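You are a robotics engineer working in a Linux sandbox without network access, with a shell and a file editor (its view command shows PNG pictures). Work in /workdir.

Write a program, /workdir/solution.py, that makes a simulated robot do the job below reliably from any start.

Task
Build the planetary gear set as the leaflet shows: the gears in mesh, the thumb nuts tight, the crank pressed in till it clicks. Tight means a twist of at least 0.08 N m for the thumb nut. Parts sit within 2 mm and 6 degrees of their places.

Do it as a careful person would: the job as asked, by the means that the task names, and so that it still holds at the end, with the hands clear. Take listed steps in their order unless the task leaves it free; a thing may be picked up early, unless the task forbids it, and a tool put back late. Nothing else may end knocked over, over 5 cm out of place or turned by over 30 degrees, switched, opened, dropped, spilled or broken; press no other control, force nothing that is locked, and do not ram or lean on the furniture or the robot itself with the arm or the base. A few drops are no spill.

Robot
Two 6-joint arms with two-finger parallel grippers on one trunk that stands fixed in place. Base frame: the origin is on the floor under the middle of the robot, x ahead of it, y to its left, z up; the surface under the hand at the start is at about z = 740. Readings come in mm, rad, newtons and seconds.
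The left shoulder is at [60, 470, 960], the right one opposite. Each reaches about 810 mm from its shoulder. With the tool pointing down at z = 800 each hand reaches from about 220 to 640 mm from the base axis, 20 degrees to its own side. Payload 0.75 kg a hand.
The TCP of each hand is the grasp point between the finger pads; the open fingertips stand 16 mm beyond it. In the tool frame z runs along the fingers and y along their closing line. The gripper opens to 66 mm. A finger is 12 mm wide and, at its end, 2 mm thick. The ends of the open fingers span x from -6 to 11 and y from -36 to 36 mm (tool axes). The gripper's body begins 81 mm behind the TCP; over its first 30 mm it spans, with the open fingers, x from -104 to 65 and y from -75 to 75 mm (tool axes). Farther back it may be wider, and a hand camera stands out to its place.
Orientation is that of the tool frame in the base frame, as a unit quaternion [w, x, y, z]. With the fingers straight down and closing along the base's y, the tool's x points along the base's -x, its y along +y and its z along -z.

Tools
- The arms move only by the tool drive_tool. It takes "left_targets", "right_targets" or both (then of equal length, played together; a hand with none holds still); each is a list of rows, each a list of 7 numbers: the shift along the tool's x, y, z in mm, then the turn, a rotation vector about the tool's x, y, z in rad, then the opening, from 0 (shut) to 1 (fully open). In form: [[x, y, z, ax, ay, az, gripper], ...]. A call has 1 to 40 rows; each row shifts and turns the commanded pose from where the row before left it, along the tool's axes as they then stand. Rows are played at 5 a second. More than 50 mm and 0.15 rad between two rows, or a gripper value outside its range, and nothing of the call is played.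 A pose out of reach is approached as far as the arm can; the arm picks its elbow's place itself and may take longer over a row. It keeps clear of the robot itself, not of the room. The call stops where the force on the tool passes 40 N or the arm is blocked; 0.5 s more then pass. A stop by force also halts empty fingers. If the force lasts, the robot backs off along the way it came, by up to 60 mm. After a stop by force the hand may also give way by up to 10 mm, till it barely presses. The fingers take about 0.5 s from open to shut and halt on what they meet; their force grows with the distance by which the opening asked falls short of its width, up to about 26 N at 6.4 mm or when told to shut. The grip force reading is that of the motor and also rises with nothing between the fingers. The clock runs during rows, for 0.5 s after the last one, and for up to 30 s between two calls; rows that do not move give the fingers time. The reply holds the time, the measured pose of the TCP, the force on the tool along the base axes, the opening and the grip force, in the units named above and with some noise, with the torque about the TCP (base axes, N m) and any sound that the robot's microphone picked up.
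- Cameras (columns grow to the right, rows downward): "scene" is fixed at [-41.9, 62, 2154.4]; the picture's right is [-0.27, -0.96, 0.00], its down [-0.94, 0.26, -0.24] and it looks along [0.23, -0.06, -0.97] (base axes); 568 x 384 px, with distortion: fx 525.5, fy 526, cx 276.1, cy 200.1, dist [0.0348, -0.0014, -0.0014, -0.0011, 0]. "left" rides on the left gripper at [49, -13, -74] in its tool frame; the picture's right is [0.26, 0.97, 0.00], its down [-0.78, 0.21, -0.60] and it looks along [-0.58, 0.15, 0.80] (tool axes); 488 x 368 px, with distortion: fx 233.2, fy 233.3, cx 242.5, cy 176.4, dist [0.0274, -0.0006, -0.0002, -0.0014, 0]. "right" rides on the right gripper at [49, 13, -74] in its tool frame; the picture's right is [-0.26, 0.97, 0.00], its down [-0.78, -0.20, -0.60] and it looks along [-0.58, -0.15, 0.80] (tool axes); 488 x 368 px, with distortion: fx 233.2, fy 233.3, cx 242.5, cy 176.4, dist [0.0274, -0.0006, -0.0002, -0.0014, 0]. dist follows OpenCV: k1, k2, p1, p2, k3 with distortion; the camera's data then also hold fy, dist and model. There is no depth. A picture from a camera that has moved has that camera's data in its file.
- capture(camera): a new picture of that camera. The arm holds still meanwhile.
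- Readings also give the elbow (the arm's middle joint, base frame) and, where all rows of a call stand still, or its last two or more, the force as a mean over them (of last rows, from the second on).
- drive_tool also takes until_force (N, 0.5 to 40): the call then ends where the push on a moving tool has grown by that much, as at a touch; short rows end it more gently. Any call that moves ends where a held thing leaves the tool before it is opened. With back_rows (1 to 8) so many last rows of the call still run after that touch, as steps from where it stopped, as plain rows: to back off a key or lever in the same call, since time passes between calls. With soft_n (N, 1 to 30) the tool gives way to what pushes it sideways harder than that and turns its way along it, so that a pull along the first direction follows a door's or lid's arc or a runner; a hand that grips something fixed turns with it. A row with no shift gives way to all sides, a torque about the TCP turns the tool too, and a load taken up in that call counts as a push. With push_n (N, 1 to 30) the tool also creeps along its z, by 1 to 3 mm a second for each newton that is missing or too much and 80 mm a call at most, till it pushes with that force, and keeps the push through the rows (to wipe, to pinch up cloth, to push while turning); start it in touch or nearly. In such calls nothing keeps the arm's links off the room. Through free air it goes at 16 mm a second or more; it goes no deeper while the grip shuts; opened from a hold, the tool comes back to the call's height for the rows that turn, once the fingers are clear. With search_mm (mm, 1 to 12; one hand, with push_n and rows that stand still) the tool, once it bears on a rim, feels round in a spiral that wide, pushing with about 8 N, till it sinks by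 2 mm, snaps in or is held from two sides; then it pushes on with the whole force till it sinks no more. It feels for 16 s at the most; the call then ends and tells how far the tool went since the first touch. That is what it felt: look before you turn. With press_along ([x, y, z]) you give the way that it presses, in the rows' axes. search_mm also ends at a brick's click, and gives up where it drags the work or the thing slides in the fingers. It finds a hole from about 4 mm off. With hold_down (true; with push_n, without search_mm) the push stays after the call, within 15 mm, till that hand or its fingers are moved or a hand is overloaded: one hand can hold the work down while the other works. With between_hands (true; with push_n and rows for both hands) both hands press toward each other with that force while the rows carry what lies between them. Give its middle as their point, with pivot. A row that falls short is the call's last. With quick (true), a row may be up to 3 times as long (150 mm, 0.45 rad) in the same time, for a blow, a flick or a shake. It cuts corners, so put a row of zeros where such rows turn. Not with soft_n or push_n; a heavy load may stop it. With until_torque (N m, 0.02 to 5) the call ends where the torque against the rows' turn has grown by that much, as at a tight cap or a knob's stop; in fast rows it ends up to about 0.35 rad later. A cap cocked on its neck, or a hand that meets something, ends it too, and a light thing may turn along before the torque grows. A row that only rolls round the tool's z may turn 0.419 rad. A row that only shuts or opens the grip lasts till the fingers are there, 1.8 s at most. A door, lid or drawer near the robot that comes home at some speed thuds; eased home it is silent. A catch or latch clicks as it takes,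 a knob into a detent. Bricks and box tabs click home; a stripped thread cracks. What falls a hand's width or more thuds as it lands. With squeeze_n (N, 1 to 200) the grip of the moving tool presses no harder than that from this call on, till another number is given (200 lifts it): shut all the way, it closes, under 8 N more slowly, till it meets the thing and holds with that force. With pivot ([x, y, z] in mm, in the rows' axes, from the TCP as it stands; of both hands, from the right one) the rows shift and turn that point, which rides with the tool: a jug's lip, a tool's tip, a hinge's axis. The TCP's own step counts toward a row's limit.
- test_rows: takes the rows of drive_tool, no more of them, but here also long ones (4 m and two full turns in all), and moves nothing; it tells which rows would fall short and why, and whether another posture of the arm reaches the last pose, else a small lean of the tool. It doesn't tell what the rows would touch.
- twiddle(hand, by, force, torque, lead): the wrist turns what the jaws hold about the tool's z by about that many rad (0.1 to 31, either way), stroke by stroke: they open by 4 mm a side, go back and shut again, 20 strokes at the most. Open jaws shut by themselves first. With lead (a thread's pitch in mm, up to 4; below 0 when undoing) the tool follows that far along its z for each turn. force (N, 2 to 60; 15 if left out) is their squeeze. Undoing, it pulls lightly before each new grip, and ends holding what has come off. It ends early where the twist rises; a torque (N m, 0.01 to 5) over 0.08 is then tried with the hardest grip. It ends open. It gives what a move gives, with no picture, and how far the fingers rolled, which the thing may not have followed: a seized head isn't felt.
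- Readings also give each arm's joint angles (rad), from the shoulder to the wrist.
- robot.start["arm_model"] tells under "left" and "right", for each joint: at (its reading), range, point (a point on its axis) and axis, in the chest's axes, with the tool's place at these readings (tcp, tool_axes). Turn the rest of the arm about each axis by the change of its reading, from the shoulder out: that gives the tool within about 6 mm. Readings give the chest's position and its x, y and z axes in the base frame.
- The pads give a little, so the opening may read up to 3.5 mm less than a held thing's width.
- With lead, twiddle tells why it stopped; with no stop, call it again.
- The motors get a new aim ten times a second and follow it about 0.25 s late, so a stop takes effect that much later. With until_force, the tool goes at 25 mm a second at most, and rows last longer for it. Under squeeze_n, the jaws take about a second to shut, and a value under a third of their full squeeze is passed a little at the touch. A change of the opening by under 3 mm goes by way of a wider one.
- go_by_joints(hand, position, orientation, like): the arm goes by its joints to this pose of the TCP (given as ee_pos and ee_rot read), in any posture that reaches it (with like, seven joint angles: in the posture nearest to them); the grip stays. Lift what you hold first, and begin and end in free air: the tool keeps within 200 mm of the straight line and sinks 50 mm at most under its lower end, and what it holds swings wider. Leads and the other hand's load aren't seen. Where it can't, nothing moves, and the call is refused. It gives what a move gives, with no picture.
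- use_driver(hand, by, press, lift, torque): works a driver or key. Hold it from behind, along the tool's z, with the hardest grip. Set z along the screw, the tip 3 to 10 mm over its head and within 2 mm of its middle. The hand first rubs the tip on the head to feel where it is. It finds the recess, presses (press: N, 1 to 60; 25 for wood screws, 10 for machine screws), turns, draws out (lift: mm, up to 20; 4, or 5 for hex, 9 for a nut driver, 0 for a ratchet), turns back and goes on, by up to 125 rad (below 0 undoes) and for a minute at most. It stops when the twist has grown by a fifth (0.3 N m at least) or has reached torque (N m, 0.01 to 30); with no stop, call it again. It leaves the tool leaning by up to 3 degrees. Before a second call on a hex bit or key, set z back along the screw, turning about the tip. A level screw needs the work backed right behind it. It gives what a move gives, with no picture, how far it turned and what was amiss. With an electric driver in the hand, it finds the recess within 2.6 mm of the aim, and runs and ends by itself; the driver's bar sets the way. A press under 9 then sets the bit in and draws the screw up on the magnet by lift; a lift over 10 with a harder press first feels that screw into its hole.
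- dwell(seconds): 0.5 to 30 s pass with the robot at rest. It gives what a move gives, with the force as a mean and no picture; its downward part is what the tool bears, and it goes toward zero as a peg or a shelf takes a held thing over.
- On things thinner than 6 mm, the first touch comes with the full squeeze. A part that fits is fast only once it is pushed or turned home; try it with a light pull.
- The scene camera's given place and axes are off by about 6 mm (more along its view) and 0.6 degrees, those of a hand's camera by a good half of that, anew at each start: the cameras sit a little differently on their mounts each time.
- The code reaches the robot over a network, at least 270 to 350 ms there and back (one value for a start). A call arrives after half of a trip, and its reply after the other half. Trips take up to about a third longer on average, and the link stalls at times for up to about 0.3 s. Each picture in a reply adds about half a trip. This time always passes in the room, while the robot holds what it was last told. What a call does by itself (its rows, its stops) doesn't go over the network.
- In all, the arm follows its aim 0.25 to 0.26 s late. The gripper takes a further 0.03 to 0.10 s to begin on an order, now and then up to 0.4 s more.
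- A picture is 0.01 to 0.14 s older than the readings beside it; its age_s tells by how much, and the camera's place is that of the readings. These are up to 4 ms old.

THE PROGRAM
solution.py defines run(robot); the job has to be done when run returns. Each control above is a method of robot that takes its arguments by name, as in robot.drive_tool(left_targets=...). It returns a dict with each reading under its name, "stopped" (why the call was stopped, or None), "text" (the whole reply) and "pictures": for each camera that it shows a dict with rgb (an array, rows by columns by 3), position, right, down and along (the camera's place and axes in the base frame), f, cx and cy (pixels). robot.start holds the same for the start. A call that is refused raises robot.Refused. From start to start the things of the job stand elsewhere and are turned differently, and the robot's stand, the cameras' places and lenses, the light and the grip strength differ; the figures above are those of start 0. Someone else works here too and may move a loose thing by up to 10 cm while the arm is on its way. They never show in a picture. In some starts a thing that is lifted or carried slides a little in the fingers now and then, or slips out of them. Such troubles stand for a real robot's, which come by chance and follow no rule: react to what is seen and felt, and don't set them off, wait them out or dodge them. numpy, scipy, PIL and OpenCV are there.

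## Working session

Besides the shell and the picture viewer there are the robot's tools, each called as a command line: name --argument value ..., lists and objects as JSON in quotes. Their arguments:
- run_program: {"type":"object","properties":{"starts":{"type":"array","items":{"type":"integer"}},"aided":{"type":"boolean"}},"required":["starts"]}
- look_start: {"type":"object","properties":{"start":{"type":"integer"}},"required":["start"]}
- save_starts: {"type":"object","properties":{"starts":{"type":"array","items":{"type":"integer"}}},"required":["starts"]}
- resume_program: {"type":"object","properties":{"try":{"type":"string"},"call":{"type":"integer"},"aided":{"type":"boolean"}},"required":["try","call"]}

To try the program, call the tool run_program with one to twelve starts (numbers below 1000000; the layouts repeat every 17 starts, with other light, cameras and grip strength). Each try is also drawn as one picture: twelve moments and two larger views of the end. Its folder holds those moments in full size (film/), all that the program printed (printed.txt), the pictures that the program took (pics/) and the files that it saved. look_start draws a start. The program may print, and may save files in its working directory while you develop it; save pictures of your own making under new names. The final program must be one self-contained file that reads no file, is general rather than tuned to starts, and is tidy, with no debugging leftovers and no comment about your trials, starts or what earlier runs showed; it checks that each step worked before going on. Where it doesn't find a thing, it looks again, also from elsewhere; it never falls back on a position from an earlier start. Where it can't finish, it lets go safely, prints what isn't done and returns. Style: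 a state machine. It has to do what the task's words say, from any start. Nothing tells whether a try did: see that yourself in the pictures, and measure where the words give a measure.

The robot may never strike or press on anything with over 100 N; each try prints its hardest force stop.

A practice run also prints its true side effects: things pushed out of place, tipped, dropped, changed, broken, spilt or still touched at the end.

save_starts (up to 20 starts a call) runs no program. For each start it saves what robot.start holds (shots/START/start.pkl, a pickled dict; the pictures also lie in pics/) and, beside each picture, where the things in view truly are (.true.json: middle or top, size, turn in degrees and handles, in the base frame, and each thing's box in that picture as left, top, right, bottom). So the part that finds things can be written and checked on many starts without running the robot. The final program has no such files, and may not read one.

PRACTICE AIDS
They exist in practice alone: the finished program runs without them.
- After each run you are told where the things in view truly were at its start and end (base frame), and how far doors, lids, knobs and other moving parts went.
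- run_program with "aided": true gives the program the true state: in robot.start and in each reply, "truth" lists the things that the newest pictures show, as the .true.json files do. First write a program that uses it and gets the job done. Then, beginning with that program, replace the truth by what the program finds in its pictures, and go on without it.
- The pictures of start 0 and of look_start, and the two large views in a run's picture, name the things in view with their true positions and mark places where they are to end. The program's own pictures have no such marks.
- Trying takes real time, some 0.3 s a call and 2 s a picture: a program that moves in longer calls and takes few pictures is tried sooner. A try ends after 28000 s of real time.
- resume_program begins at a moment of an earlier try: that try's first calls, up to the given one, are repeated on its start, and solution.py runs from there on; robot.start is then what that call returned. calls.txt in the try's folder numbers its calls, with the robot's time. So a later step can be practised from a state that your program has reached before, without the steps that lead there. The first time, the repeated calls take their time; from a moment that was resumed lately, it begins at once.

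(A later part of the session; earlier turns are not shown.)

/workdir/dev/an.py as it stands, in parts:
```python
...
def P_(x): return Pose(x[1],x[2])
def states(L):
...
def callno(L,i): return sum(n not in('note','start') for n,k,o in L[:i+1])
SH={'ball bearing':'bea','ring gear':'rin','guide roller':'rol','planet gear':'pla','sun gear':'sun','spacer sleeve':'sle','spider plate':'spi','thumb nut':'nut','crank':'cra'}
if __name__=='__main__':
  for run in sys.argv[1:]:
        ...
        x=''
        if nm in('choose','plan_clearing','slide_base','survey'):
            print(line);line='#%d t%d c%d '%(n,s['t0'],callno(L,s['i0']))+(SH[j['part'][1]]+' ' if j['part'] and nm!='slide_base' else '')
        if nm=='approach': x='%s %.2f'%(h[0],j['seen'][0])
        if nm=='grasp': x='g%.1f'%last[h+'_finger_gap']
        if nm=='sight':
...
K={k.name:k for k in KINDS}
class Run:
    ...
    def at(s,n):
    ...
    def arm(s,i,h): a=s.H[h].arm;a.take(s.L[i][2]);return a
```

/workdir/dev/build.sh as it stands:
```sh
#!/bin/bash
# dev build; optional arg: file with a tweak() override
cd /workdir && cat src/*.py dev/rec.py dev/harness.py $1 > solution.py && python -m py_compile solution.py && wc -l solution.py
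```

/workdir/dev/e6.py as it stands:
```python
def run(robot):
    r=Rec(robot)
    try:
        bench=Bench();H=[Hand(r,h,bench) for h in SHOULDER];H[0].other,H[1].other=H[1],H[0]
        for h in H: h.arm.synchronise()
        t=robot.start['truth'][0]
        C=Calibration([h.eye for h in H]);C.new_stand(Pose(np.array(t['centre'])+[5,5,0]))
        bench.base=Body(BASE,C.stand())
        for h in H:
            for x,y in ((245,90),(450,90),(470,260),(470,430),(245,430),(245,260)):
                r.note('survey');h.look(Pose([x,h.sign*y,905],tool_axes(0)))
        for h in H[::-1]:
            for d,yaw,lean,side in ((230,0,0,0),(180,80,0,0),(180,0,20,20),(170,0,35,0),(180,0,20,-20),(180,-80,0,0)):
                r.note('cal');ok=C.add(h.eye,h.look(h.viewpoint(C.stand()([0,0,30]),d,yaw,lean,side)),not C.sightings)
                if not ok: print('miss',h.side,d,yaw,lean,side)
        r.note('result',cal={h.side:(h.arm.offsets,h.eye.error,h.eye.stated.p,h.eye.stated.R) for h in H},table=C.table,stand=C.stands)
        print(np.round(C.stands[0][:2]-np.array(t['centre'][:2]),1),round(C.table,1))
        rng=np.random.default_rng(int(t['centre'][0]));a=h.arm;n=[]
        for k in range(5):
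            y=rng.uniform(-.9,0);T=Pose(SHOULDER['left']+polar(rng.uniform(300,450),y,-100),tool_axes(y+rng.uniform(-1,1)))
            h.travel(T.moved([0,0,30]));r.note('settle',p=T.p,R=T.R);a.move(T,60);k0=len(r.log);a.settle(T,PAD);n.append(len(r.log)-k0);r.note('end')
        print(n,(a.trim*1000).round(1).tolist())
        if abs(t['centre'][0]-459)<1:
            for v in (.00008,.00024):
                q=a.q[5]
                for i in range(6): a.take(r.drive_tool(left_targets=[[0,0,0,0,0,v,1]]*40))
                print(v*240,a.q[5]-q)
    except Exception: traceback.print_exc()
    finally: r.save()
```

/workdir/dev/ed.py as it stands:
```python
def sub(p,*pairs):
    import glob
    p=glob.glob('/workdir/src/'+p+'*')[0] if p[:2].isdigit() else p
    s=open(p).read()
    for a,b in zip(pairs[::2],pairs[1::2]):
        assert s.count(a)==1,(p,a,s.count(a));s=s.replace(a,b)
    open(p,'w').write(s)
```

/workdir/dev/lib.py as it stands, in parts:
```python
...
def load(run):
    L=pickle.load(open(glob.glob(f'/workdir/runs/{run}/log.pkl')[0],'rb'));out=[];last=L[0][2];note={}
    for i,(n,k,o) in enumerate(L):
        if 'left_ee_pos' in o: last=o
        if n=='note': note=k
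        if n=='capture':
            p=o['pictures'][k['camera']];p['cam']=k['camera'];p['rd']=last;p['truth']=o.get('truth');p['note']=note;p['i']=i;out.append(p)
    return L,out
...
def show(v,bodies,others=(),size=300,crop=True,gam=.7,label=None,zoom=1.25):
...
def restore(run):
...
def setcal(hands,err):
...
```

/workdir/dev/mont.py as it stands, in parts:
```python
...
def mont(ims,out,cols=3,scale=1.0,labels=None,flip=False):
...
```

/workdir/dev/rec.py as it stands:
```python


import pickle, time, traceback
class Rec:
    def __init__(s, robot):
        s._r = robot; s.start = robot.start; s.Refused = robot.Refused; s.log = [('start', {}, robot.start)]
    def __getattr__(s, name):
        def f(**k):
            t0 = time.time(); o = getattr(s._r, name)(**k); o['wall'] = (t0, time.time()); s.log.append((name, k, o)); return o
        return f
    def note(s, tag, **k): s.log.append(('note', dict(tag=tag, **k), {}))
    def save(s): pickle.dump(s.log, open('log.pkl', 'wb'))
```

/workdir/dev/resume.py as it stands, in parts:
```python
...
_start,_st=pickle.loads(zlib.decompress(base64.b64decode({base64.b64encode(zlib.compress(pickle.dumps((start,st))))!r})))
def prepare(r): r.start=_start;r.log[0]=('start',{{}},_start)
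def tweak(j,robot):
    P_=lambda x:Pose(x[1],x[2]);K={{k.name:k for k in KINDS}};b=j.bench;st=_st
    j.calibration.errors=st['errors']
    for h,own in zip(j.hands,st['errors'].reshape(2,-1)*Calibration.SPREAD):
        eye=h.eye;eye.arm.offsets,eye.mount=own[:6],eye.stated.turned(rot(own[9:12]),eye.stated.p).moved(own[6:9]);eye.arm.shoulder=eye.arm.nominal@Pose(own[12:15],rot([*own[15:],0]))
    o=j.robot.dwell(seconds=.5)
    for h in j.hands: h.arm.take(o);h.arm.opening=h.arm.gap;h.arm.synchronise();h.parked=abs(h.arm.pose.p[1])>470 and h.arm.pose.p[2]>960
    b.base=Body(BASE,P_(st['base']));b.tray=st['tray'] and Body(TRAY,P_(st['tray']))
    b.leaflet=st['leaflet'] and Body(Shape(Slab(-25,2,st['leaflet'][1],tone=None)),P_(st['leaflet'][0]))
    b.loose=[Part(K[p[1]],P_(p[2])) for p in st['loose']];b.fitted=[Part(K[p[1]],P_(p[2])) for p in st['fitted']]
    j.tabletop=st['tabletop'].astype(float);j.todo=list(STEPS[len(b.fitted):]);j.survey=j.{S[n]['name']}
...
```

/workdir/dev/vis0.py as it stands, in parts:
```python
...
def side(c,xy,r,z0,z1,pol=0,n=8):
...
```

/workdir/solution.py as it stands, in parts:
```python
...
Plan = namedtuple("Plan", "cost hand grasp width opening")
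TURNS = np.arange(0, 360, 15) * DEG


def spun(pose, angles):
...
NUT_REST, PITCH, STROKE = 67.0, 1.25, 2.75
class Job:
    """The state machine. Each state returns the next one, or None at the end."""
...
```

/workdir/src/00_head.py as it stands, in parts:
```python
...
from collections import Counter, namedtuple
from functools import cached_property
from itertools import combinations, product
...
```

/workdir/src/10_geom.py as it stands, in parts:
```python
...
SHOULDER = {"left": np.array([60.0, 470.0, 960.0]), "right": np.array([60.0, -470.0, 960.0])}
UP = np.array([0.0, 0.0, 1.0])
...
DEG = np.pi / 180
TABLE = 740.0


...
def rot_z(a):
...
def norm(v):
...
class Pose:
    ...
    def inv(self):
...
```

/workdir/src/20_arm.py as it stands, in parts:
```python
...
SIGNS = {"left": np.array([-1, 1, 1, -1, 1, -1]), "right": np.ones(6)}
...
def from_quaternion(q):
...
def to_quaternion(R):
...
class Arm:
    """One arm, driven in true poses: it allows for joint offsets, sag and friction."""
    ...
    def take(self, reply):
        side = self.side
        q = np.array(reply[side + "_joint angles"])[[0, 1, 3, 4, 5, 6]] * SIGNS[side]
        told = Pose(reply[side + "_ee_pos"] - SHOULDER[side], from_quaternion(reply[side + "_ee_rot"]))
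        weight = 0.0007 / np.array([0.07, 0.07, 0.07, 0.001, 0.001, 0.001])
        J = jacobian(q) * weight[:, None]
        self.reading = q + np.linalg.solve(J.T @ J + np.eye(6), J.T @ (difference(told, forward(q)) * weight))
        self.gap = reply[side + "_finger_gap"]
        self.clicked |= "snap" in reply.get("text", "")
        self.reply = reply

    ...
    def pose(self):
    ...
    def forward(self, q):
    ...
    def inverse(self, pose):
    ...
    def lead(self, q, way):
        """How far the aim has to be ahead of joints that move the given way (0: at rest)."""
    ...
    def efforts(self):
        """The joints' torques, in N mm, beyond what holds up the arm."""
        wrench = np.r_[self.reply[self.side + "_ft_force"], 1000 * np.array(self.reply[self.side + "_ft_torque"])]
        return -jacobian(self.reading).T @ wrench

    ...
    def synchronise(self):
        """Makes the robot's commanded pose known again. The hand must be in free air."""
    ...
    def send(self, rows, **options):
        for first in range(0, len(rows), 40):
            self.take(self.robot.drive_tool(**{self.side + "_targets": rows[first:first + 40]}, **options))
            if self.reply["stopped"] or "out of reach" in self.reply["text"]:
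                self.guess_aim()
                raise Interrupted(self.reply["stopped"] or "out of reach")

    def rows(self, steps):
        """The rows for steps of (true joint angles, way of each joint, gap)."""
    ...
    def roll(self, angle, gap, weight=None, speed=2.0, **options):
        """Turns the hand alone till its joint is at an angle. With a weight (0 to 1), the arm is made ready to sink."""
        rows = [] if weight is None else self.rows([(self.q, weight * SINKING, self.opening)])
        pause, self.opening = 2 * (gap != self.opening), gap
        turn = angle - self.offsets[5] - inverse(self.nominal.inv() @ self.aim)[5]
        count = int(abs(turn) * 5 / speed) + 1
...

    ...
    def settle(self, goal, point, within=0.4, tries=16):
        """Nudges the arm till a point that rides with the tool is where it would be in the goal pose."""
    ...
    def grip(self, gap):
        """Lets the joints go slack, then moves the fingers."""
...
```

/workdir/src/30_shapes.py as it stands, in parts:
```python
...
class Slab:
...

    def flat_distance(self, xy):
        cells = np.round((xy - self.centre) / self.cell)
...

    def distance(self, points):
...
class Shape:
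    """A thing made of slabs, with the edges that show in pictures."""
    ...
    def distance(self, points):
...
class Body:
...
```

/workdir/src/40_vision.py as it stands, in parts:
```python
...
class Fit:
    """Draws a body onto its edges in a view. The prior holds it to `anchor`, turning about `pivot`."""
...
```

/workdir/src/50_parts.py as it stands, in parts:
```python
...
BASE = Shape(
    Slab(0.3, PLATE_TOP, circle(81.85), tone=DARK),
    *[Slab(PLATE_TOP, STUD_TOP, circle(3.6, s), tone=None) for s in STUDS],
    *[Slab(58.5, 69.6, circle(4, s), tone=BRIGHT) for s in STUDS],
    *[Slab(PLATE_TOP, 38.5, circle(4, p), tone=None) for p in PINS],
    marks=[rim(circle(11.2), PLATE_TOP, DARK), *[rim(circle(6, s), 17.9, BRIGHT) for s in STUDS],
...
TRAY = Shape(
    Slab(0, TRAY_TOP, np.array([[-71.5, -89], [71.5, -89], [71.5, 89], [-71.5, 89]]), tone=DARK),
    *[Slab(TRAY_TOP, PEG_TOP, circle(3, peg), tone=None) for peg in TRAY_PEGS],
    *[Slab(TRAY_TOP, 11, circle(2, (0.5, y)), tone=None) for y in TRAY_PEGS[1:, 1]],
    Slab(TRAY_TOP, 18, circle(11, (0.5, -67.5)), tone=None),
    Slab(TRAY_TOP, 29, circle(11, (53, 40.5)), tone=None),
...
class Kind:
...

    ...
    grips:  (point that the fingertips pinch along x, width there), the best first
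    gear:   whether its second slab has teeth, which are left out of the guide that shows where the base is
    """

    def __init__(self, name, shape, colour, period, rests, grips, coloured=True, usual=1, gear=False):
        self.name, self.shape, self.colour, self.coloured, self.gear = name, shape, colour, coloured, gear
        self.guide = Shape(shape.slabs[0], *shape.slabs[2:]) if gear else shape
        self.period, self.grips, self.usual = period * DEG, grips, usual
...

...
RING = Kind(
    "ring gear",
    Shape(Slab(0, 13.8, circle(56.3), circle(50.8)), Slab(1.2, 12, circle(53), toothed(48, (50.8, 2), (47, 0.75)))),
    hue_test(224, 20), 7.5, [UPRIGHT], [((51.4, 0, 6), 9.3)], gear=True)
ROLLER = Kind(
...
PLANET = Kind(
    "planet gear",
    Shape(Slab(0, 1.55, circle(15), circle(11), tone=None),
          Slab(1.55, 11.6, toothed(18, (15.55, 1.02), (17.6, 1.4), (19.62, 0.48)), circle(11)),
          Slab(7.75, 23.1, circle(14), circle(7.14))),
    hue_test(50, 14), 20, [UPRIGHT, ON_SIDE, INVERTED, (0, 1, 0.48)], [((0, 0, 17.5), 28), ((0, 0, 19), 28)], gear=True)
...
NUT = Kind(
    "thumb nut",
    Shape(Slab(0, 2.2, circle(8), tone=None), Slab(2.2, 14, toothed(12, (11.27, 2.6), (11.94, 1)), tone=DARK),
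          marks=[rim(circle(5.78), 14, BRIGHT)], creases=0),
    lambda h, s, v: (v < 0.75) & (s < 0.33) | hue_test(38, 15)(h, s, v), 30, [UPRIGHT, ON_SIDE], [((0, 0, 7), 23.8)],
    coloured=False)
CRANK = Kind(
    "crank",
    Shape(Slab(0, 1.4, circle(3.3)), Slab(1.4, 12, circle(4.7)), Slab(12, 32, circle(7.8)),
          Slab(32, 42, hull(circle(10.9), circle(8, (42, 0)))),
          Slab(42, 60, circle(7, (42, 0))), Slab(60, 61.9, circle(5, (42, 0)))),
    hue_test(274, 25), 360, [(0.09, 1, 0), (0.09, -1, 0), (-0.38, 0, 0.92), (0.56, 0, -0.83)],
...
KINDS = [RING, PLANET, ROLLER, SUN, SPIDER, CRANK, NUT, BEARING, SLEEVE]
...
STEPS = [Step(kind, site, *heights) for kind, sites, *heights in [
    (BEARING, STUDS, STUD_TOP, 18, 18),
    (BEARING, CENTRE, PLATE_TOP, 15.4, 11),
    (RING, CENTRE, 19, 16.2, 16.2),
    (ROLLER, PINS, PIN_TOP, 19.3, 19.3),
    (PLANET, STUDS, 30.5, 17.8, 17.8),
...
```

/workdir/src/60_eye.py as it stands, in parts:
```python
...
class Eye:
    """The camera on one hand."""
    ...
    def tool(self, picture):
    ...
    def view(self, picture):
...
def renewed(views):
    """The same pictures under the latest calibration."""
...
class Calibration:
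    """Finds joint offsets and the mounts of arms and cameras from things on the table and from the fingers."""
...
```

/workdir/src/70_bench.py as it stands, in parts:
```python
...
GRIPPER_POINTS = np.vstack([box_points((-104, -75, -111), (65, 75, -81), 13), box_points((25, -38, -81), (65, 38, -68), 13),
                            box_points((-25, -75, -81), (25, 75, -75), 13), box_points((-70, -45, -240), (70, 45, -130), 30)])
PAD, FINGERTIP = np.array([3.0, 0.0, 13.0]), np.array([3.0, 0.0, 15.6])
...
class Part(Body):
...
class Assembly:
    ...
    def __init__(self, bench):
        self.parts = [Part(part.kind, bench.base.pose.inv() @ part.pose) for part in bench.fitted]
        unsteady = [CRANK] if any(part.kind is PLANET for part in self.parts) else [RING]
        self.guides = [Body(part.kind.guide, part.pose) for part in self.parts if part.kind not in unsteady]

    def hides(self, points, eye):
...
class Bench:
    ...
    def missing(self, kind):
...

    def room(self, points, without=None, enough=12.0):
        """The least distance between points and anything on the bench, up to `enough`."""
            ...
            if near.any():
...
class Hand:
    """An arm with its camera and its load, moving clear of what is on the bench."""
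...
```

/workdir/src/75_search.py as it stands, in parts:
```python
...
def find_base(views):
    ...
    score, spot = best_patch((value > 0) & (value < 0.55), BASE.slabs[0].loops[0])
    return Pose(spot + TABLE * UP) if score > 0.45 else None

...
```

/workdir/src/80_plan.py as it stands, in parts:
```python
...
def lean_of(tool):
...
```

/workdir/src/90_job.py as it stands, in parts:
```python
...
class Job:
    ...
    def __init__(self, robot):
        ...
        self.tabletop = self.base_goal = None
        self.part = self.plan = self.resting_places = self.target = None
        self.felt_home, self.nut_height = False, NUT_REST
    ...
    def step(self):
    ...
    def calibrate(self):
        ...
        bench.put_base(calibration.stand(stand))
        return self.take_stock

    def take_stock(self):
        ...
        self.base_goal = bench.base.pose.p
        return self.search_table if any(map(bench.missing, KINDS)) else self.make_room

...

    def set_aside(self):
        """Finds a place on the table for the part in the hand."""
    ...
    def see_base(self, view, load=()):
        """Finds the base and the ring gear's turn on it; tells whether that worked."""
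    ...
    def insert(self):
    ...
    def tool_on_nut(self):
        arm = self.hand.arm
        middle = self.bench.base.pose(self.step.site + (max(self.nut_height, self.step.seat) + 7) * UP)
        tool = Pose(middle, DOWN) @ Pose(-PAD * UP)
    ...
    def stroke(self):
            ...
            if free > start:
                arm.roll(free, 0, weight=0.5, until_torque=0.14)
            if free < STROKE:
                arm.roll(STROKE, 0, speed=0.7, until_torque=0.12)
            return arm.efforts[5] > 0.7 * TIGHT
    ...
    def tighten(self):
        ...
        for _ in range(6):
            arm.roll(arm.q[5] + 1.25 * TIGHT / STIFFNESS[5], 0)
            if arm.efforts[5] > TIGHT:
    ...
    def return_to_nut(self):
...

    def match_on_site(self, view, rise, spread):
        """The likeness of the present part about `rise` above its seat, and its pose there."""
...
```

```bash
cd /workdir && python - <<'E'
import sys;sys.path.insert(0,'dev')
from ed import sub
sub('10','TABLE = 740.0\n','TURNS = np.arange(0, 360, 15) * DEG\nTABLE = 740.0\n')
sub('75','return Pose(spot + TABLE * UP) if score > 0.45 else None','return Body(BASE, Pose(spot + TABLE * UP)) if score > 0.45 else None')
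sub('70','''    def room(self''','''    def lying_on(self, part):
        """Another loose part that would be lifted along with this one, or None."""
        lifted = np.vstack([part.pose(part.shape.skin) + z * UP for z in (6, 12, 18)])
        return next((other for other in self.loose if other is not part and other.distance(lifted).min() < 0), None)

    def room(self''','''        self.parts = [Part(part.kind, bench.base.pose.inv() @ part.pose) for part in bench.fitted]
        unsteady = [CRANK] if any(part.kind is PLANET for part in self.parts) else [RING]
        self.guides = [Body(part.kind.guide, part.pose) for part in self.parts if part.kind not in unsteady]
''','''        self.parts = [Part(part.kind, bench.base.pose.inv() @ part.pose) for part in bench.fitted]
        unsteady = CRANK if any(part.kind is PLANET for part in self.parts) else RING
        self.guides = [Body(part.kind.guide, part.pose) for part in self.parts if part.kind is not unsteady]
''')
sub('00','from functools','from copy import copy\nfrom functools')
sub('30','''    def flat_distance''','''    def plain(self):
        twin = copy(self)
        twin.tone = None
        return twin

    def flat_distance''')
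sub('50','''self.coloured, self.gear = name, shape, colour, coloured, gear''','self.coloured = name, shape, colour, coloured',
'Shape(shape.slabs[0], *shape.slabs[2:])','Shape(shape.slabs[0], shape.slabs[1].plain(), *shape.slabs[2:])',
'which are left out of the guide that shows where the base is','whose edges the `guide` shape leaves out')
E
grep -n "\.gear" src/*; cat > dev/harness.py <<'E'


def _plain(x):
    if isinstance(x,Pose): return ('pose',x.p.copy(),x.R.copy())
    if isinstance(x,Part): return ('part',x.kind.name,_plain(x.pose))
    if isinstance(x,Fit): return ('fit',_plain(x.pose),x.quality,x.support)
    if isinstance(x,Hand): return x.side
    if isinstance(x,Kind): return x.name
    if isinstance(x,(list,tuple)): return [_plain(y) for y in x]
    if isinstance(x,(int,float,str,bool,np.generic,type(None))) or isinstance(x,np.ndarray) and x.size<200: return x
_ev=[]
def _spy(f,name):
    def g(*a,**k):
        o=f(*a,**k);_ev.append((name,_plain(o)));return o
    return g
_Fit=Fit.__init__
def _fit(s,view,body,*a,**k):
    _Fit(s,view,body,*a,**k)
    if isinstance(body.shape,Assembly): _ev.append(('base',_plain(s)))
    elif len(a)==5 or 'pivot' in k: _ev.append(('load',_plain(s)))
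Fit.__init__=_fit;locate=_spy(locate,'locate');Arm.rock=_spy(Arm.rock,'rock')
for _n in 'lower','stroke','tighten','match_on_site','height': setattr(Job,_n,_spy(getattr(Job,_n),_n))
class DevJob(Job):
    def enter(s,state):
        t0=time.process_time();s.robot.note('enter',state=state.__name__);del _ev[:];step=_plain(s.todo[:1])
        if max(h.arm.reply.get('time',0) for h in s.hands)>LIMIT[0] or time.time()-s.t0>LIMIT[1]: print('TIME UP');return
        try: return Job.enter(s,state)
        finally:
            b=s.bench;d={k:_plain(v) for k,v in vars(s).items() if k not in('views','todo','resting_places')}
            s.robot.note('state',state=state.__name__,cpu=time.process_time()-t0,job=d,step=step,relay=bool(s.resting_places),loose=_plain(b.loose),fitted=_plain(b.fitted),ev=_ev[-200:],
                base=b.base and _plain(b.base.pose),tray=b.tray and _plain(b.tray.pose),leaflet=b.leaflet and (_plain(b.leaflet.pose),b.leaflet.shape.slabs[0].loops[0]),errors=s.calibration.errors.copy(),hold=s.hand and _plain(s.hand.hold),
                tabletop=s.tabletop if state.__name__=='take_stock' else None)
LIMIT=[2400,6000]
def run(robot):
    r=Rec(robot);prepare(r)
    try:
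        j=DevJob(r);j.t0=time.time();tweak(j,robot);j.run();after(j)
    except Exception as e: r.note("crash",text=traceback.format_exc());print("CRASH",repr(e)[:80])
    finally: r.save()
def tweak(j,robot): pass
def prepare(r): pass
def after(j): pass
E
cat > dev/sim.py <<'E'
"Dry run of the job with a kinematic robot, stored survey pictures and perfect later perception. args: layouts"
import sys; sys.path.insert(0,'dev')
import lib
from an import *
class Sim:
    class Refused(Exception): pass
    def __init__(s,start): s.start=start;s.t=0;s.pics=0
    def reply(s,h,T,rolling=False):
        q=inverse(Pose(T.p-SHOULDER[h],T.R));a=s.arms[h];q=q-a.lead(q+a.offsets,a.way);T=Pose(SHOULDER[h])@forward(q);j=q*SIGNS[h]
        tq=-.3*T.R[:,2]*(s.state=='screw' and s.job.nut_height<60 and a.opening==0 and rolling)
        return {h+'_joint angles':[j[0],j[1],0,*j[2:]],h+'_ee_pos':T.p,h+'_ee_rot':to_quaternion(T.R),h+'_finger_gap':s.gap(h),'stopped':None,'text':'snap'*(s.state=='press'),'time':s.t,h+'_ft_force':[0,0,0],h+'_ft_torque':tq}
    def gap(s,h):
        a=s.arms[h];j=s.job
        return max(a.opening,7 if s.state=='slide_base' else j.plan.width-1 if j.plan and (j.hand.load or s.state in('grasp','screw')) else 0)
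    def drive_tool(s,**k):
        h='left' if 'left_targets' in k else 'right';rows=np.array(k[h+'_targets']);s.t+=.8+.2*len(rows)
        assert norm(rows[:,:3]).max()<=50 and (norm(rows[:,3:6])<=np.where(norm(rows[:,[0,1,3,4]])==0,.419,.15)).all()
        return s.reply(h,s.arms[h].aim,rows[-1,5]>.002)
    def go_by_joints(s,hand,position,orientation): s.t+=1.5;return s.reply(hand,Pose(position,from_quaternion(orientation)))
def source(s):
    c=[d[5:] for d in sorted(glob.glob('runs/0*')) if int(d.split('start')[1])%17==s and int(d[5:8])>=9 and int(d[5:8]) not in RESUMED and os.path.exists(d+'/log.pkl')];return c[-1] if c else None
RESUMED=(12,13)
def prepare(run):
    f=f'/tmp/stock{run}.pkl';L,H,b,V=restore(run);r=Sim(L[0][2]);j=Job(r);r.arms={h.side:h.arm for h in j.hands};r.job=j
    E={h.side:h.eye for h in j.hands};V=[E[v.picture['cam']].view(dict(v.picture,eye=E[v.picture['cam']])) for v in V[:32]];b=j.bench
    if not os.path.exists(f):
        n=12 if run<'010' else len(states(L)[0]['pics'])
        j.views=V[:n];rest=V[n:];b.base=find_base(j.views);look=Hand.look;Hand.look=lambda s,*a:renewed([rest.pop(0)])[0];j.calibrate();j.take_stock();Hand.look=look
        pickle.dump((b.base.pose,b.tray and b.tray.pose,b.leaflet,[(p.kind.name,p.pose) for p in b.loose],j.tabletop,j.calibration.errors),open(f,'wb'))
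    base,tray,b.leaflet,loose,j.tabletop,err=pickle.load(open(f,'rb'));b.tray=tray and Body(TRAY,tray);b.base=Body(BASE,base);b.loose=[Part(K[n],p) for n,p in loose];setcal(j.hands,err)
    return j,r,renewed(V)
def fake(j,r,V):
    def look(e): r.pics+=1;return e.view(dict(V[0].picture,eye=e,reading=e.arm.reading,gap=e.arm.gap))
    Eye.look=look;lib.locate=lambda view,bench,kind,poses,span,without=None:(1,Part(kind,without.pose));Job.see_load=Job.see_base=lambda *a:True;Calibration.add_base=lambda *a:True
    Job.match_on_site=lambda s,*a:(1,s.part.pose);lib.find_parts=lambda *a,**k:0;lib.find_tray=lambda *a:None
def play(j,r,st,until=0):
    out=[];t0=time.time();b0=j.bench.base.pose.p.copy();cpu=Counter()
    try:
      while st and (len(j.todo)>until or not until):
        n=r.state=st.__name__;t1=time.time();st=j.enter(st);cpu[n]+=time.time()-t1
        if n=='grasp': out.append('%s:%s%d'%(SH[j.part.kind.name][:2],j.hand.side[0],lean_of(j.hand.arm.pose)/DEG+.5)+('' if j.plan.cost<4 else '(%.0f)'%j.plan.cost)+('>' if j.resting_places else ''))
        elif n=='slide_base': out.append('slide%s'%(j.bench.base.pose.p-b0)[:2].round())
        elif n=='screw':
            c=min(j.bench.room((j.tool_on_nut()@Pose(R=rot_z(a)))(GRIPPER_POINTS),None,40) for a in TURNS)
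            if c<30: out.append('sweep%.0f'%c)
        elif n in('set_aside','give_up','search_table','examine'): out.append(n.upper())
    except Exception: import traceback;print(traceback.format_exc()[-600:])
    return ' '.join(map(str,[n,len(j.bench.fitted),'t',round(r.t),'cpu',round(time.time()-t0),[(k,round(v)) for k,v in cpu.most_common(2)],*out]))
if __name__=='__main__':
  J=[(s,*prepare(s if '_' in s else source(int(s)))) for s in sys.argv[1:] if '_' in s or source(int(s))]
  for s,j,r,V in J: fake(j,r,V);print(s,{SH[k.name]:j.bench.missing(k) for k in KINDS if j.bench.missing(k)} or '',play(j,r,j.make_room),flush=True)
E
export OMP_NUM_THREADS=1; (python dev/sim.py 0 1 2 3 4 5 6 > /tmp/a.txt 2>&1 & python dev/sim.py 7 8 9 10 12 13 16 > /tmp/b.txt 2>&1; wait; cat /tmp/a.txt /tmp/b.txt)
```

```text
0  finish 20 t 895 cpu 31 [('choose', 11), ('carry', 10)] slide[-72. -14.] be:l0 be:l0 be:l0 be:l10 ri:r5 ro:l0 ro:l15 ro:l15 pl:r15 pl:r5 pl:r15 su:l5 sl:l0 sl:l0 sl:l10 sp:r15 nu:l0 nu:l0 nu:l5> nu:l0 cr:l4> cr:l35(5)
Not fitted: 1 x crank
1  finish 19 t 879 cpu 29 [('choose', 11), ('carry', 8)] slide[-87. -68.] be:l15 be:l5 be:l15 be:l20(5) ri:r5 ro:l5 ro:l5 ro:l30(5) pl:r0 pl:r0 pl:r45(5) su:l15 sl:l15 sl:l5 sl:l25 sp:r5 nu:r0 nu:l20> nu:r0 nu:l20> nu:r0 GIVE_UP
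2  finish 20 t 992 cpu 26 [('choose', 9), ('carry', 8)] pl:r5> ro:r0> nu:r0> slide[-137.  -56.] be:l0 be:l0 be:l0 be:l10 ri:r25 ro:l0 ro:l5 ro:r10 pl:l0 pl:r15 pl:r5 su:l10 sl:l0 sl:l25 sl:l35(5) sp:r15 nu:l0 nu:l25> nu:l0 nu:l10> nu:l0 cr:l7> cr:l40(4)
3  finish 20 t 900 cpu 28 [('choose', 10), ('carry', 10)] be:l0 be:l0 be:l0 be:l10 ri:r5 ro:l0 ro:l15 ro:l15 pl:r15 pl:r0 pl:r15 su:l0 sl:l0 sl:l0 sl:r20 sp:r10 nu:l10> nu:l0 nu:r0 nu:l20> nu:l0 cr:l15> cr:l35(4)
Not fitted: 1 x crank
4  finish 19 t 880 cpu 25 [('choose', 9), ('carry', 8)] sl:r0> nu:l0> slide[-70.  47.] be:l0 be:l0 be:l0 be:l10 ri:r15 ro:l0 ro:l5 ro:r5 pl:r15 pl:r15 pl:l40(4) su:l35(9) sl:l5 sl:l5 sl:l10 sp:r15 nu:l0 nu:l0 nu:l20> nu:l0 GIVE_UP
5  finish 20 t 887 cpu 26 [('carry', 10), ('choose', 9)] slide[-47. -48.] be:l0 be:l0 be:l0 be:l10 ri:r5 ro:l0 ro:l10 ro:l15 pl:l0 pl:r15 pl:r5 su:l25 sl:l0 sl:l5 sl:l5 sp:r15 nu:l0 nu:l0 nu:l20> nu:l0 cr:l30
6  finish 20 t 940 cpu 28 [('choose', 11), ('carry', 9)] slide[-21.  39.] be:l0 be:l0 be:l0 be:l10 ri:r15 ro:l10 ro:l5 ro:r35 pl:l5 pl:r15 pl:r5 su:l0 sl:l0 sl:l5 sl:l0 sp:r15 nu:l0 nu:r15> nu:l0 nu:r15> nu:l0 cr:l36(4)
7  finish 20 t 921 cpu 40 [('plan_relay', 13), ('choose', 10)] slide[-48. -44.] be:l0 be:l0 be:l5 be:l10 ri:r15 ro:l0 ro:l5 ro:l20 pl:l15 pl:r5 pl:r15 su:l5 sl:l0 sl:l0 sl:l5 sp:r15 nu:l0 nu:l10> nu:l0 nu:l20> nu:l0 cr:l9> cr:l45(4)
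Not fitted: 1 x crank
8  finish 19 t 856 cpu 26 [('choose', 9), ('carry', 7)] slide[-41.  17.] be:l0 be:l0 be:l0 be:l10 ri:r5 ro:l5 ro:l5 ro:r5 pl:l20 pl:r15 pl:r5 su:l0 sl:l0 sl:l0 sl:r5 sp:r15 nu:l0 nu:l25> nu:l0 nu:r0 GIVE_UP
9  finish 20 t 917 cpu 25 [('choose', 10), ('carry', 8)] slide[-43.  37.] be:l5 be:l15 be:l15 be:l20(5) ri:r5 ro:r0 ro:r5 ro:l5 pl:r0 pl:r0 pl:r0 su:l15 sl:l5 sl:l15 sl:l35(5) sp:r15 nu:l0 nu:l20> nu:r0 nu:l20> nu:r0 cr:l35(4)
10  finish 20 t 957 cpu 32 [('carry', 9), ('choose', 9)] sl:l0> slide[-97.  14.] be:l0 be:l0 be:l5 be:l10 ri:r5 ro:l0 ro:l5 ro:l10 pl:l15 pl:r5 pl:r15 su:l5 sl:l0 sl:l10 sl:l10 sp:r10 nu:r20> nu:l0 nu:l20> nu:l0 nu:l5> nu:l0 cr:l21> cr:l35(7)
Not fitted: 1 x ball bearing
Not fitted: 1 x ring gear
Not fitted: 3 x guide roller
Not fitted: 3 x planet gear
Not fitted: 1 x sun gear
Not fitted: 3 x spacer sleeve
Not fitted: 1 x spider plate
Not fitted: 3 x thumb nut
Not fitted: 1 x crank
12 {'bea': 1} finish 3 t 279 cpu 21 [('choose', 16), ('search_table', 2)] slide[-28.   2.] be:l5 be:l10 be:l15 SEARCH_TABLE SEARCH_TABLE SEARCH_TABLE GIVE_UP
Not fitted: 1 x spacer sleeve
Not fitted: 1 x spider plate
Not fitted: 3 x thumb nut
Not fitted: 1 x crank
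13 {'sle': 1} finish 14 t 571 cpu 21 [('choose', 10), ('carry', 6)] slide[-113.  -15.] be:l10 be:l10 be:l25 be:l20(5) ri:r5 ro:l0 ro:l25 ro:l30(4) pl:r5 pl:r0 pl:r5 su:r5 sl:l15 sl:l25 SEARCH_TABLE SEARCH_TABLE SEARCH_TABLE GIVE_UP
16  finish 20 t 1031 cpu 35 [('carry', 10), ('choose', 10)] cr:r36(4)> ro:r5> pl:l5> nu:l0> slide[-212.   -4.] be:l0 be:l0 be:l0 be:l10 ri:r15 ro:l5 ro:r5 ro:l10 pl:l5 pl:r15 pl:r5 su:l0 sl:l0 sl:l0 sl:l25 sp:r15 nu:l0 nu:r25> nu:l0 nu:l20> nu:l0 cr:l54(7)> cr:l35
```

```bash
cd /workdir && export OMP_NUM_THREADS=1 && python - <<'E'
import sys; sys.path.insert(0,'dev')
from an import *
L,P=load('011_start19');S=states(L)
print([(n,callno(L,s['i0'])) for n,s in enumerate(S) if s['name']=='choose' and 430<callno(L,s['i0'])<460])
E
```

```text
[(152, 445)]
```

```bash
cd /workdir && export OMP_NUM_THREADS=1 && python dev/resume.py 011_start19 152 && cat >> /tmp/tweak.py <<'E'
_tw=tweak
def tweak(j,robot):
    _tw(j,robot);b=j.bench;LIMIT[1]=2400
    for p,s in zip(b.fitted,STEPS): p.pose=Pose(b.base.pose(s.site+s.seat*UP),p.pose.R)
    def tick_off():
        if len(j.todo)==2:
            keep=j.todo;j.todo=[STEPS[-4]];j.nut_height=0;a=j.hand.arm
            try:
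                j.return_to_nut();a.roll(0,a.opening,weight=0);t=j.tool_on_nut()@Pose(R=rot_z(STROKE));a.settle(t,PAD*UP,.8);a.grip(0);j.hand.look();q=a.q[5]
                for d in [.01,.02,.03,.04,.02,0,-.01,-.02,-.03,-.04,-.06,-.09,-.13,-.2,-.3,-.2,-.13,-.09,-.06,-.04,-.02,0,.01,.02,.03,.04,.06,.09,.13]: a.roll(q+d,0)
                j.hand.look()
            except Interrupted: pass
            a.grip(32);j.todo=keep
        return Job.tick_off(j)
    j.tick_off=tick_off
E
dev/build.sh /tmp/tweak.py
```

```text
choose call 445
2042 solution.py
```

resume_program --try "011_start19" --call 445 --aided true

```text
start 19: the program ran to its end; ended at 1040 s after 57 calls; force stops 0; side effects: none; picture: runs/013_start19/film.png
truly, at the start (base frame, mm): gear set base middle [534.0, 91.0, 775.0], turned -85.0 degrees; ball bearing middle [504.0, 402.0, 756.0], turned -90.0 degrees; ball bearing middle [504.0, 357.0, 756.0], turned -90.0 degrees; ball bearing middle [504.0, 313.0, 756.0], turned -92.0 degrees; ball bearing middle [504.0, 268.0, 756.0], turned -90.0 degrees; ring gear middle [622.0, -101.0, 747.0], turned -116.0 degrees; planet gear middle [427.0, 269.0, 751.0], turned 20.0 degrees; spacer sleeve middle [669.0, 210.0, 753.0], turned 54.0 degrees; planet gear middle [524.0, -247.0, 751.0], turned 67.0 degrees; spacer sleeve middle [680.0, 130.0, 753.0], turned -133.0 degrees; planet gear middle [459.0, -52.0, 751.0], turned 25.0 degrees; spacer sleeve middle [551.0, 370.0, 759.0], turned 104.0 degrees; guide roller middle [352.0, 162.0, 750.0], turned -170.0 degrees; guide roller middle [391.0, -20.0, 750.0], turned 7.0 degrees; guide roller middle [398.0, 354.0, 750.0], turned -5.0 degrees; sun gear middle [608.0,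 214.0, 763.0], turned 48.0 degrees
truly, at the end (base frame, mm): gear set base middle [388.0, 60.0, 775.0], turned -104.0 degrees; ring gear middle [389.0, 60.0, 763.0], turned -77.0 degrees; planet gear middle [417.0, 53.0, 769.0], turned -32.0 degrees; planet gear middle [367.0, 38.0, 769.0], turned 69.0 degrees; planet gear middle [380.0, 89.0, 769.0], turned 8.0 degrees; guide roller middle [433.0, 107.0, 770.0], turned 163.0 degrees; guide roller middle [324.0, 75.0, 770.0], turned -4.0 degrees; guide roller middle [406.0, -3.0, 770.0], turned -66.0 degrees; sun gear middle [388.0, 60.0, 775.0], turned -1.0 degrees; spider plate middle [396.0, 58.0, 795.0], turned -104.0 degrees; thumb nut middle [683.0, 275.0, 747.0], turned -85.0 degrees; thumb nut middle [417.0, 52.0, 807.0], turned -84.0 degrees; thumb nut middle [336.0, -73.0, 747.0], turned 83.0 degrees; crank middle [466.0, 268.0, 750.0], turned 67.0 degrees; peg board middle [553.0, 335.0, 764.0], turned -90.0 degrees
CRASH KeyError('rgb')
```

```bash
cd /workdir; export OMP_NUM_THREADS=1; python - <<'E'
import sys; sys.path.insert(0,'dev')
from an import *
L,P=load('013_start19');S=states(L)
print([(s['name'],round(s['t1']-s['t0']),round(s['cpu'],1)) for s in S]);print(L[-1][1]['text'][-300:])
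print([(e[0],e[1][0] if e[0]=='match_on_site' else e[1][2]) for s in S for e in s['ev'] if e[0] in('match_on_site','base')])
E
N=200 python dev/t_nut.py 013_start19:0 | cut -c1-170 | head -70
```

```text
[('choose', 0, 0.0), ('approach', 906, 0.4), ('grasp', 8, 0.0), ('carry', 4, 0.2), ('sight', 0, 0.2), ('insert', 12, 0.0), ('start_nut', 2, 0.0), ('screw', 94, 0.3), ('inspect', 2, 1.2), ('look_for_base', 8, 1.6), ('inspect', 4, 0.3), ('examine', 0, 0.0)]
 reverse=True)
  File "solution.py", line 1081, in worth
    view = View(self.arm.robot.start["pictures"][self.side], tool @ self.eye.mount, tool, FULL_GAP)
  File "solution.py", line 519, in __init__
    self.image = picture["rgb"].astype(np.float32)
                 ~~~~~~~^^^^^^^
KeyError: 'rgb'

[('base', np.float64(0.6492835088089729)), ('base', np.float64(0.13231326357060652)), ('base', np.float64(0.35645325125020766)), ('base', np.float64(0.2945481566142899)), ('base', np.float64(0.34714616018210415)), ('base', np.float64(0.16647428575063541)), ('base', np.float64(0.6457324760320815)), ('base', np.float64(0.43837937461010157)), ('base', np.float64(0.43135673642763467)), ('base', np.float64(0.6715322568681089)), ('match_on_site', np.float64(0.5327864498334975))]
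013_start19:0 7 left hold [-0.3  0.1 21.8] [-1.3  0. ]
    0  6 [-0.  -0.1  9.1] [-0.6  1.2] q6 -2.751 tq 0.00 fz 9 22.0 32.8 
    4 15 [-0.2  0.1  8.3] [-0.5  1.3] q6 2.735 tq 0.07 fz -1 22.0 32.8 
    4 17 [-0.1 -0.4  7.6] [-0.4  1.1] q6 -2.737 tq -0.10 fz -1 32.2 0.0 
    1  1 [-0.3  0.6  7.3] [ 0.2  0.2] q6 -2.747 tq -0.07 fz -2 32.2 0.1 
    2  3 [-0.1  0.   7.2] [ 0.3  0. ] q6 -2.748 tq 0.02 fz 0 22.8 32.7 
    4 15 [-0.2  0.   6. ] [ 0.2 -0.1] q6 2.744 tq 0.13 fz 1 22.8 33.1 
    4 17 [ 0.3 -0.2  5.8] [ 0.4 -0.3] q6 -2.737 tq -0.04 fz -1 31.8 0.1 
    1  1 [-0.3  0.6  4.6] [ 0.1  0. ] q6 -2.749 tq -0.15 fz 0 31.8 0.1 
    2  3 [-0.   0.5  4.5] [ 0.2 -0.1] q6 -2.749 tq -0.02 fz 2 22.0 32.8 
    4 15 [-0.4  0.7  3.3] [ 0.2 -0. ] q6 2.735 tq 0.13 fz 3 22.0 32.7 
    4 17 [ 0.4  0.   3.5] [ 0.4 -0.3] q6 -2.737 tq -0.10 fz -1 32.2 0.0 
    1  1 [-0.4  0.8  4.1] [ 0.1  0.1] q6 -2.745 tq -0.13 fz 1 32.2 0.1 
    2  3 [-0.4  1.   4.2] [-0.   0.1] q6 -2.747 tq 0.01 fz -0 22.8 33.1 
    4 15 [-1.2  2.5  2.9] [-0.2  0.5] q6 2.746 tq 0.11 fz 2 22.8 33.1 
    4 17 [-1.9  3.2  3.3] [-0.4  0.6] q6 -2.734 tq -0.12 fz -1 31.8 0.0 
    1  1 [-0.4  1.1  2.6] [-0.3  0.4] q6 -2.745 tq -0.12 fz 2 31.8 0.0 
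    2  3 [-0.1  0.4  2.4] [-0.2  0.2] q6 -2.744 tq 0.07 fz 2 22.0 32.6 
    6 15 [ 1.2  2.3  1.3] [-0.1  0.4] q6 2.744 tq 0.10 fz -0 22.0 33.4 
    4 17 [ 1.1  2.3  0.9] [-0.1  0.4] q6 -2.737 tq -0.05 fz 0 32.2 0.0 
    4  1 [-0.5 -0.5  2.4] [ 0.1  0.1] q6 -2.752 tq 0.04 fz -4 32.2 0.0 
    2  3 [ 0.9 -0.6  2.9] [ 0.3 -0.1] q6 -2.752 tq 0.03 fz 0 22.0 32.6 
    3 13 [ 5.9  5.1  1.9] [ 0.3  0.1] q6 1.964 tq 0.11 fz 1 22.0 33.1 
    2  6 [ 4.3  3.1  1.8] [ 0.4  0. ] q6 2.737 tq 0.12 fz 0 22.0 33.0 
    4 17 [ 4.5  3.8  1.6] [ 0.4  0.2] q6 -2.737 tq -0.07 fz -1 32.2 0.1 
    1  1 [ 1.1  0.4  1.3] [ 0.3 -0.1] q6 -2.748 tq -0.11 fz 1 32.2 0.1 
    2  3 [ 2.   0.6  1.6] [ 0.4 -0.1] q6 -2.747 tq 0.05 fz -1 21.7 33.2 
   15 40 [-2.4 -0.7  0.4] [-0.   0.1] q6 2.740 tq 0.22 fz -0 21.0 33.3 
    1  1 [-2.7 -0.6  0.4] [-0.1  0.1] q6 2.761 tq 0.25 fz 1 21.0 33.2 
    1  1 [-2.4 -0.9  0.3] [-0.   0.1] q6 2.780 tq 0.29 fz -0 21.0 33.5 
    2  3 [-2.5 -1.3  0.4] [-0.1 -0.1] q6 2.780 tq 0.06 fz -2 31.8 0.1 
```

```bash
cd /workdir && export OMP_NUM_THREADS=1; cat > /tmp/t9.py <<'E'
import sys; sys.path.insert(0,'dev')
from t_nut import *
R=Run('013_start19');ims=[]
st,V=R.at(4);v=V[0];ims.append(show(v,[Body(NUT.shape,v.tool@P_(st['hold']))],size=400,zoom=2))
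st,V=R.at(10);v=V[0];b=R.bench
ims.append(show(v,[Body(NUT.shape,P_(st['ev'][-1][1][1]))],size=400,zoom=2));ims.append(show(v,[b.base,*b.fitted],size=530,crop=False))
mont(ims,'v/a.png',3)
E
python /tmp/t9.py
```

```text
(no output)
```

View /workdir/v/a.png

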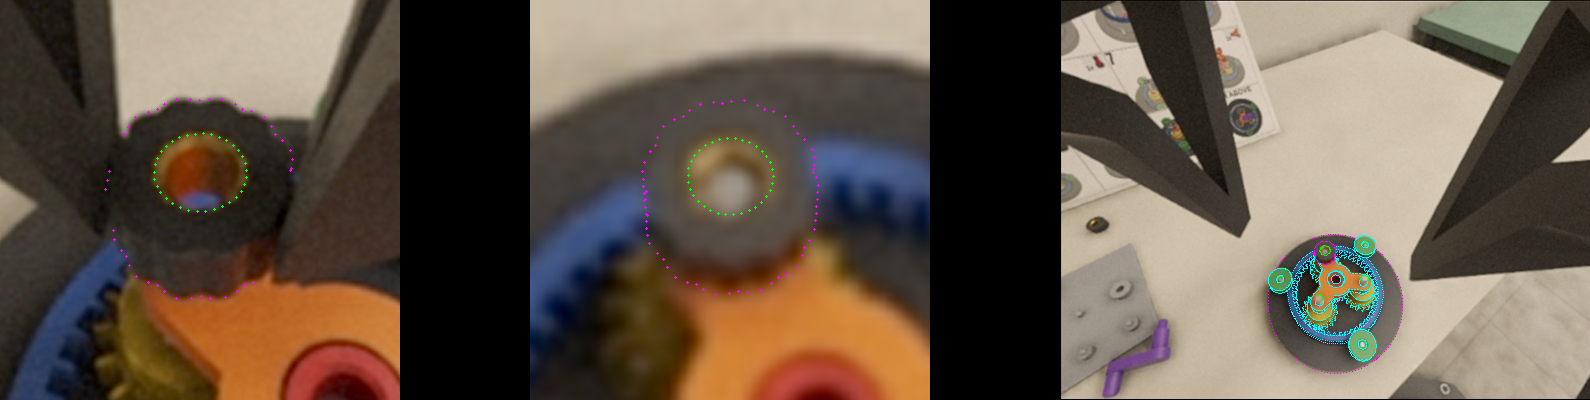

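```bash
cd /workdir && export OMP_NUM_THREADS=1; python - <<'E'
import sys;sys.path.insert(0,'dev')
from ed import sub
s=open('src/50_parts.py').read().replace('gear=True','teeth=True').replace('gear=False','teeth=False').replace('if gear else','if teeth else').replace('    gear:   whether','    teeth:  whether');open('src/50_parts.py','w').write(s)
sub('50','''[((0, 0, 7), 23.8)],
    coloured=False)''','''[((0, 0, 7), 23.8)],
    coloured=False, teeth=True)''')
sub('20','''With a weight (0 to 1), the arm is made ready to sink."""''','''A weight over 1 makes the arm bear down, 0 rests it."""''')
sub('90','''                    arm.synchronise()
                arm.settle(self.tool_on_nut(), PAD * UP, 1.1)
''','''                    arm.synchronise()
                self.see_base(self.hand.look())
                arm.settle(self.tool_on_nut(), PAD * UP, 0.9)
''','arm.roll(free, 0, weight=0.5, until_torque=0.14)','arm.roll(free, 0, weight=1.5, until_torque=0.11)',
'arm.roll(STROKE, 0, speed=0.7, until_torque=0.12)','arm.roll(STROKE, 0, weight=1.8, speed=0.7, until_torque=0.09)',
'STIFFNESS[5], 0)','STIFFNESS[5], 0, weight=2)','self.step.seat) + 7) * UP','self.step.seat) + 8) * UP')
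sub('dev/resume.py',"def prepare(r): r.start=_start;","for _p in _start['pictures'].values(): _p['rgb']=np.zeros((368,488,3),'u1')\ndef prepare(r): r.start=_start;")
E
sed -n '/^_tw=tweak/,$p' /tmp/tweak.py > /tmp/tw2.py; python dev/resume.py 011_start19 152; cat /tmp/tw2.py >> /tmp/tweak.py; dev/build.sh /tmp/tweak.py; sed -i 's/RESUMED=(12,13)/RESUMED=(12,13,14,15)/' dev/sim.py
```

```text
choose call 445
2044 solution.py
```

resume_program --try "011_start19" --call 445 --aided true

```text
start 19: the program ran to its end; ended at 1537 s after 264 calls; force stops 0; side effects: none; picture: runs/014_start19/film.png
truly, at the start (base frame, mm): gear set base middle [534.0, 91.0, 775.0], turned -85.0 degrees; ball bearing middle [504.0, 402.0, 756.0], turned -90.0 degrees; ball bearing middle [504.0, 357.0, 756.0], turned -90.0 degrees; ball bearing middle [504.0, 313.0, 756.0], turned -92.0 degrees; ball bearing middle [504.0, 268.0, 756.0], turned -90.0 degrees; ring gear middle [622.0, -101.0, 747.0], turned -116.0 degrees; planet gear middle [427.0, 269.0, 751.0], turned 20.0 degrees; spacer sleeve middle [669.0, 210.0, 753.0], turned 54.0 degrees; planet gear middle [524.0, -247.0, 751.0], turned 67.0 degrees; spacer sleeve middle [680.0, 130.0, 753.0], turned -133.0 degrees; planet gear middle [459.0, -52.0, 751.0], turned 25.0 degrees; spacer sleeve middle [551.0, 370.0, 759.0], turned 104.0 degrees; guide roller middle [352.0, 162.0, 750.0], turned -170.0 degrees; guide roller middle [391.0, -20.0, 750.0], turned 7.0 degrees; guide roller middle [398.0, 354.0, 750.0], turned -5.0 degrees; sun gear middle [608.0, 214.0, 763.0], turned 48.0 degrees
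truly, at the end (base frame, mm): gear set base middle [412.0, 40.0, 775.0], turned -95.0 degrees; ring gear middle [412.0, 40.0, 763.0], turned -67.0 degrees; planet gear middle [442.0, 37.0, 769.0], turned -20.0 degrees; planet gear middle [395.0, 16.0, 769.0], turned 77.0 degrees; planet gear middle [399.0, 67.0, 769.0], turned 18.0 degrees; guide roller middle [450.0, 93.0, 770.0], turned 171.0 degrees; guide roller middle [347.0, 46.0, 770.0], turned 4.0 degrees; guide roller middle [440.0, -20.0, 770.0], turned -61.0 degrees; sun gear middle [412.0, 40.0, 775.0], turned 6.0 degrees; spider plate middle [419.0, 39.0, 795.0], turned -95.0 degrees; thumb nut middle [468.0, -10.0, 768.0], turned 45.0 degrees; thumb nut middle [442.0, 37.0, 807.0], turned -47.0 degrees; thumb nut middle [434.0, 68.0, 768.0], turned 101.0 degrees; crank middle [466.0, 268.0, 750.0], turned 67.0 degrees; peg board middle [553.0, 335.0, 764.0], turned -90.0 degrees
Not fitted: 3 x thumb nut
Not fitted: 1 x crank
```

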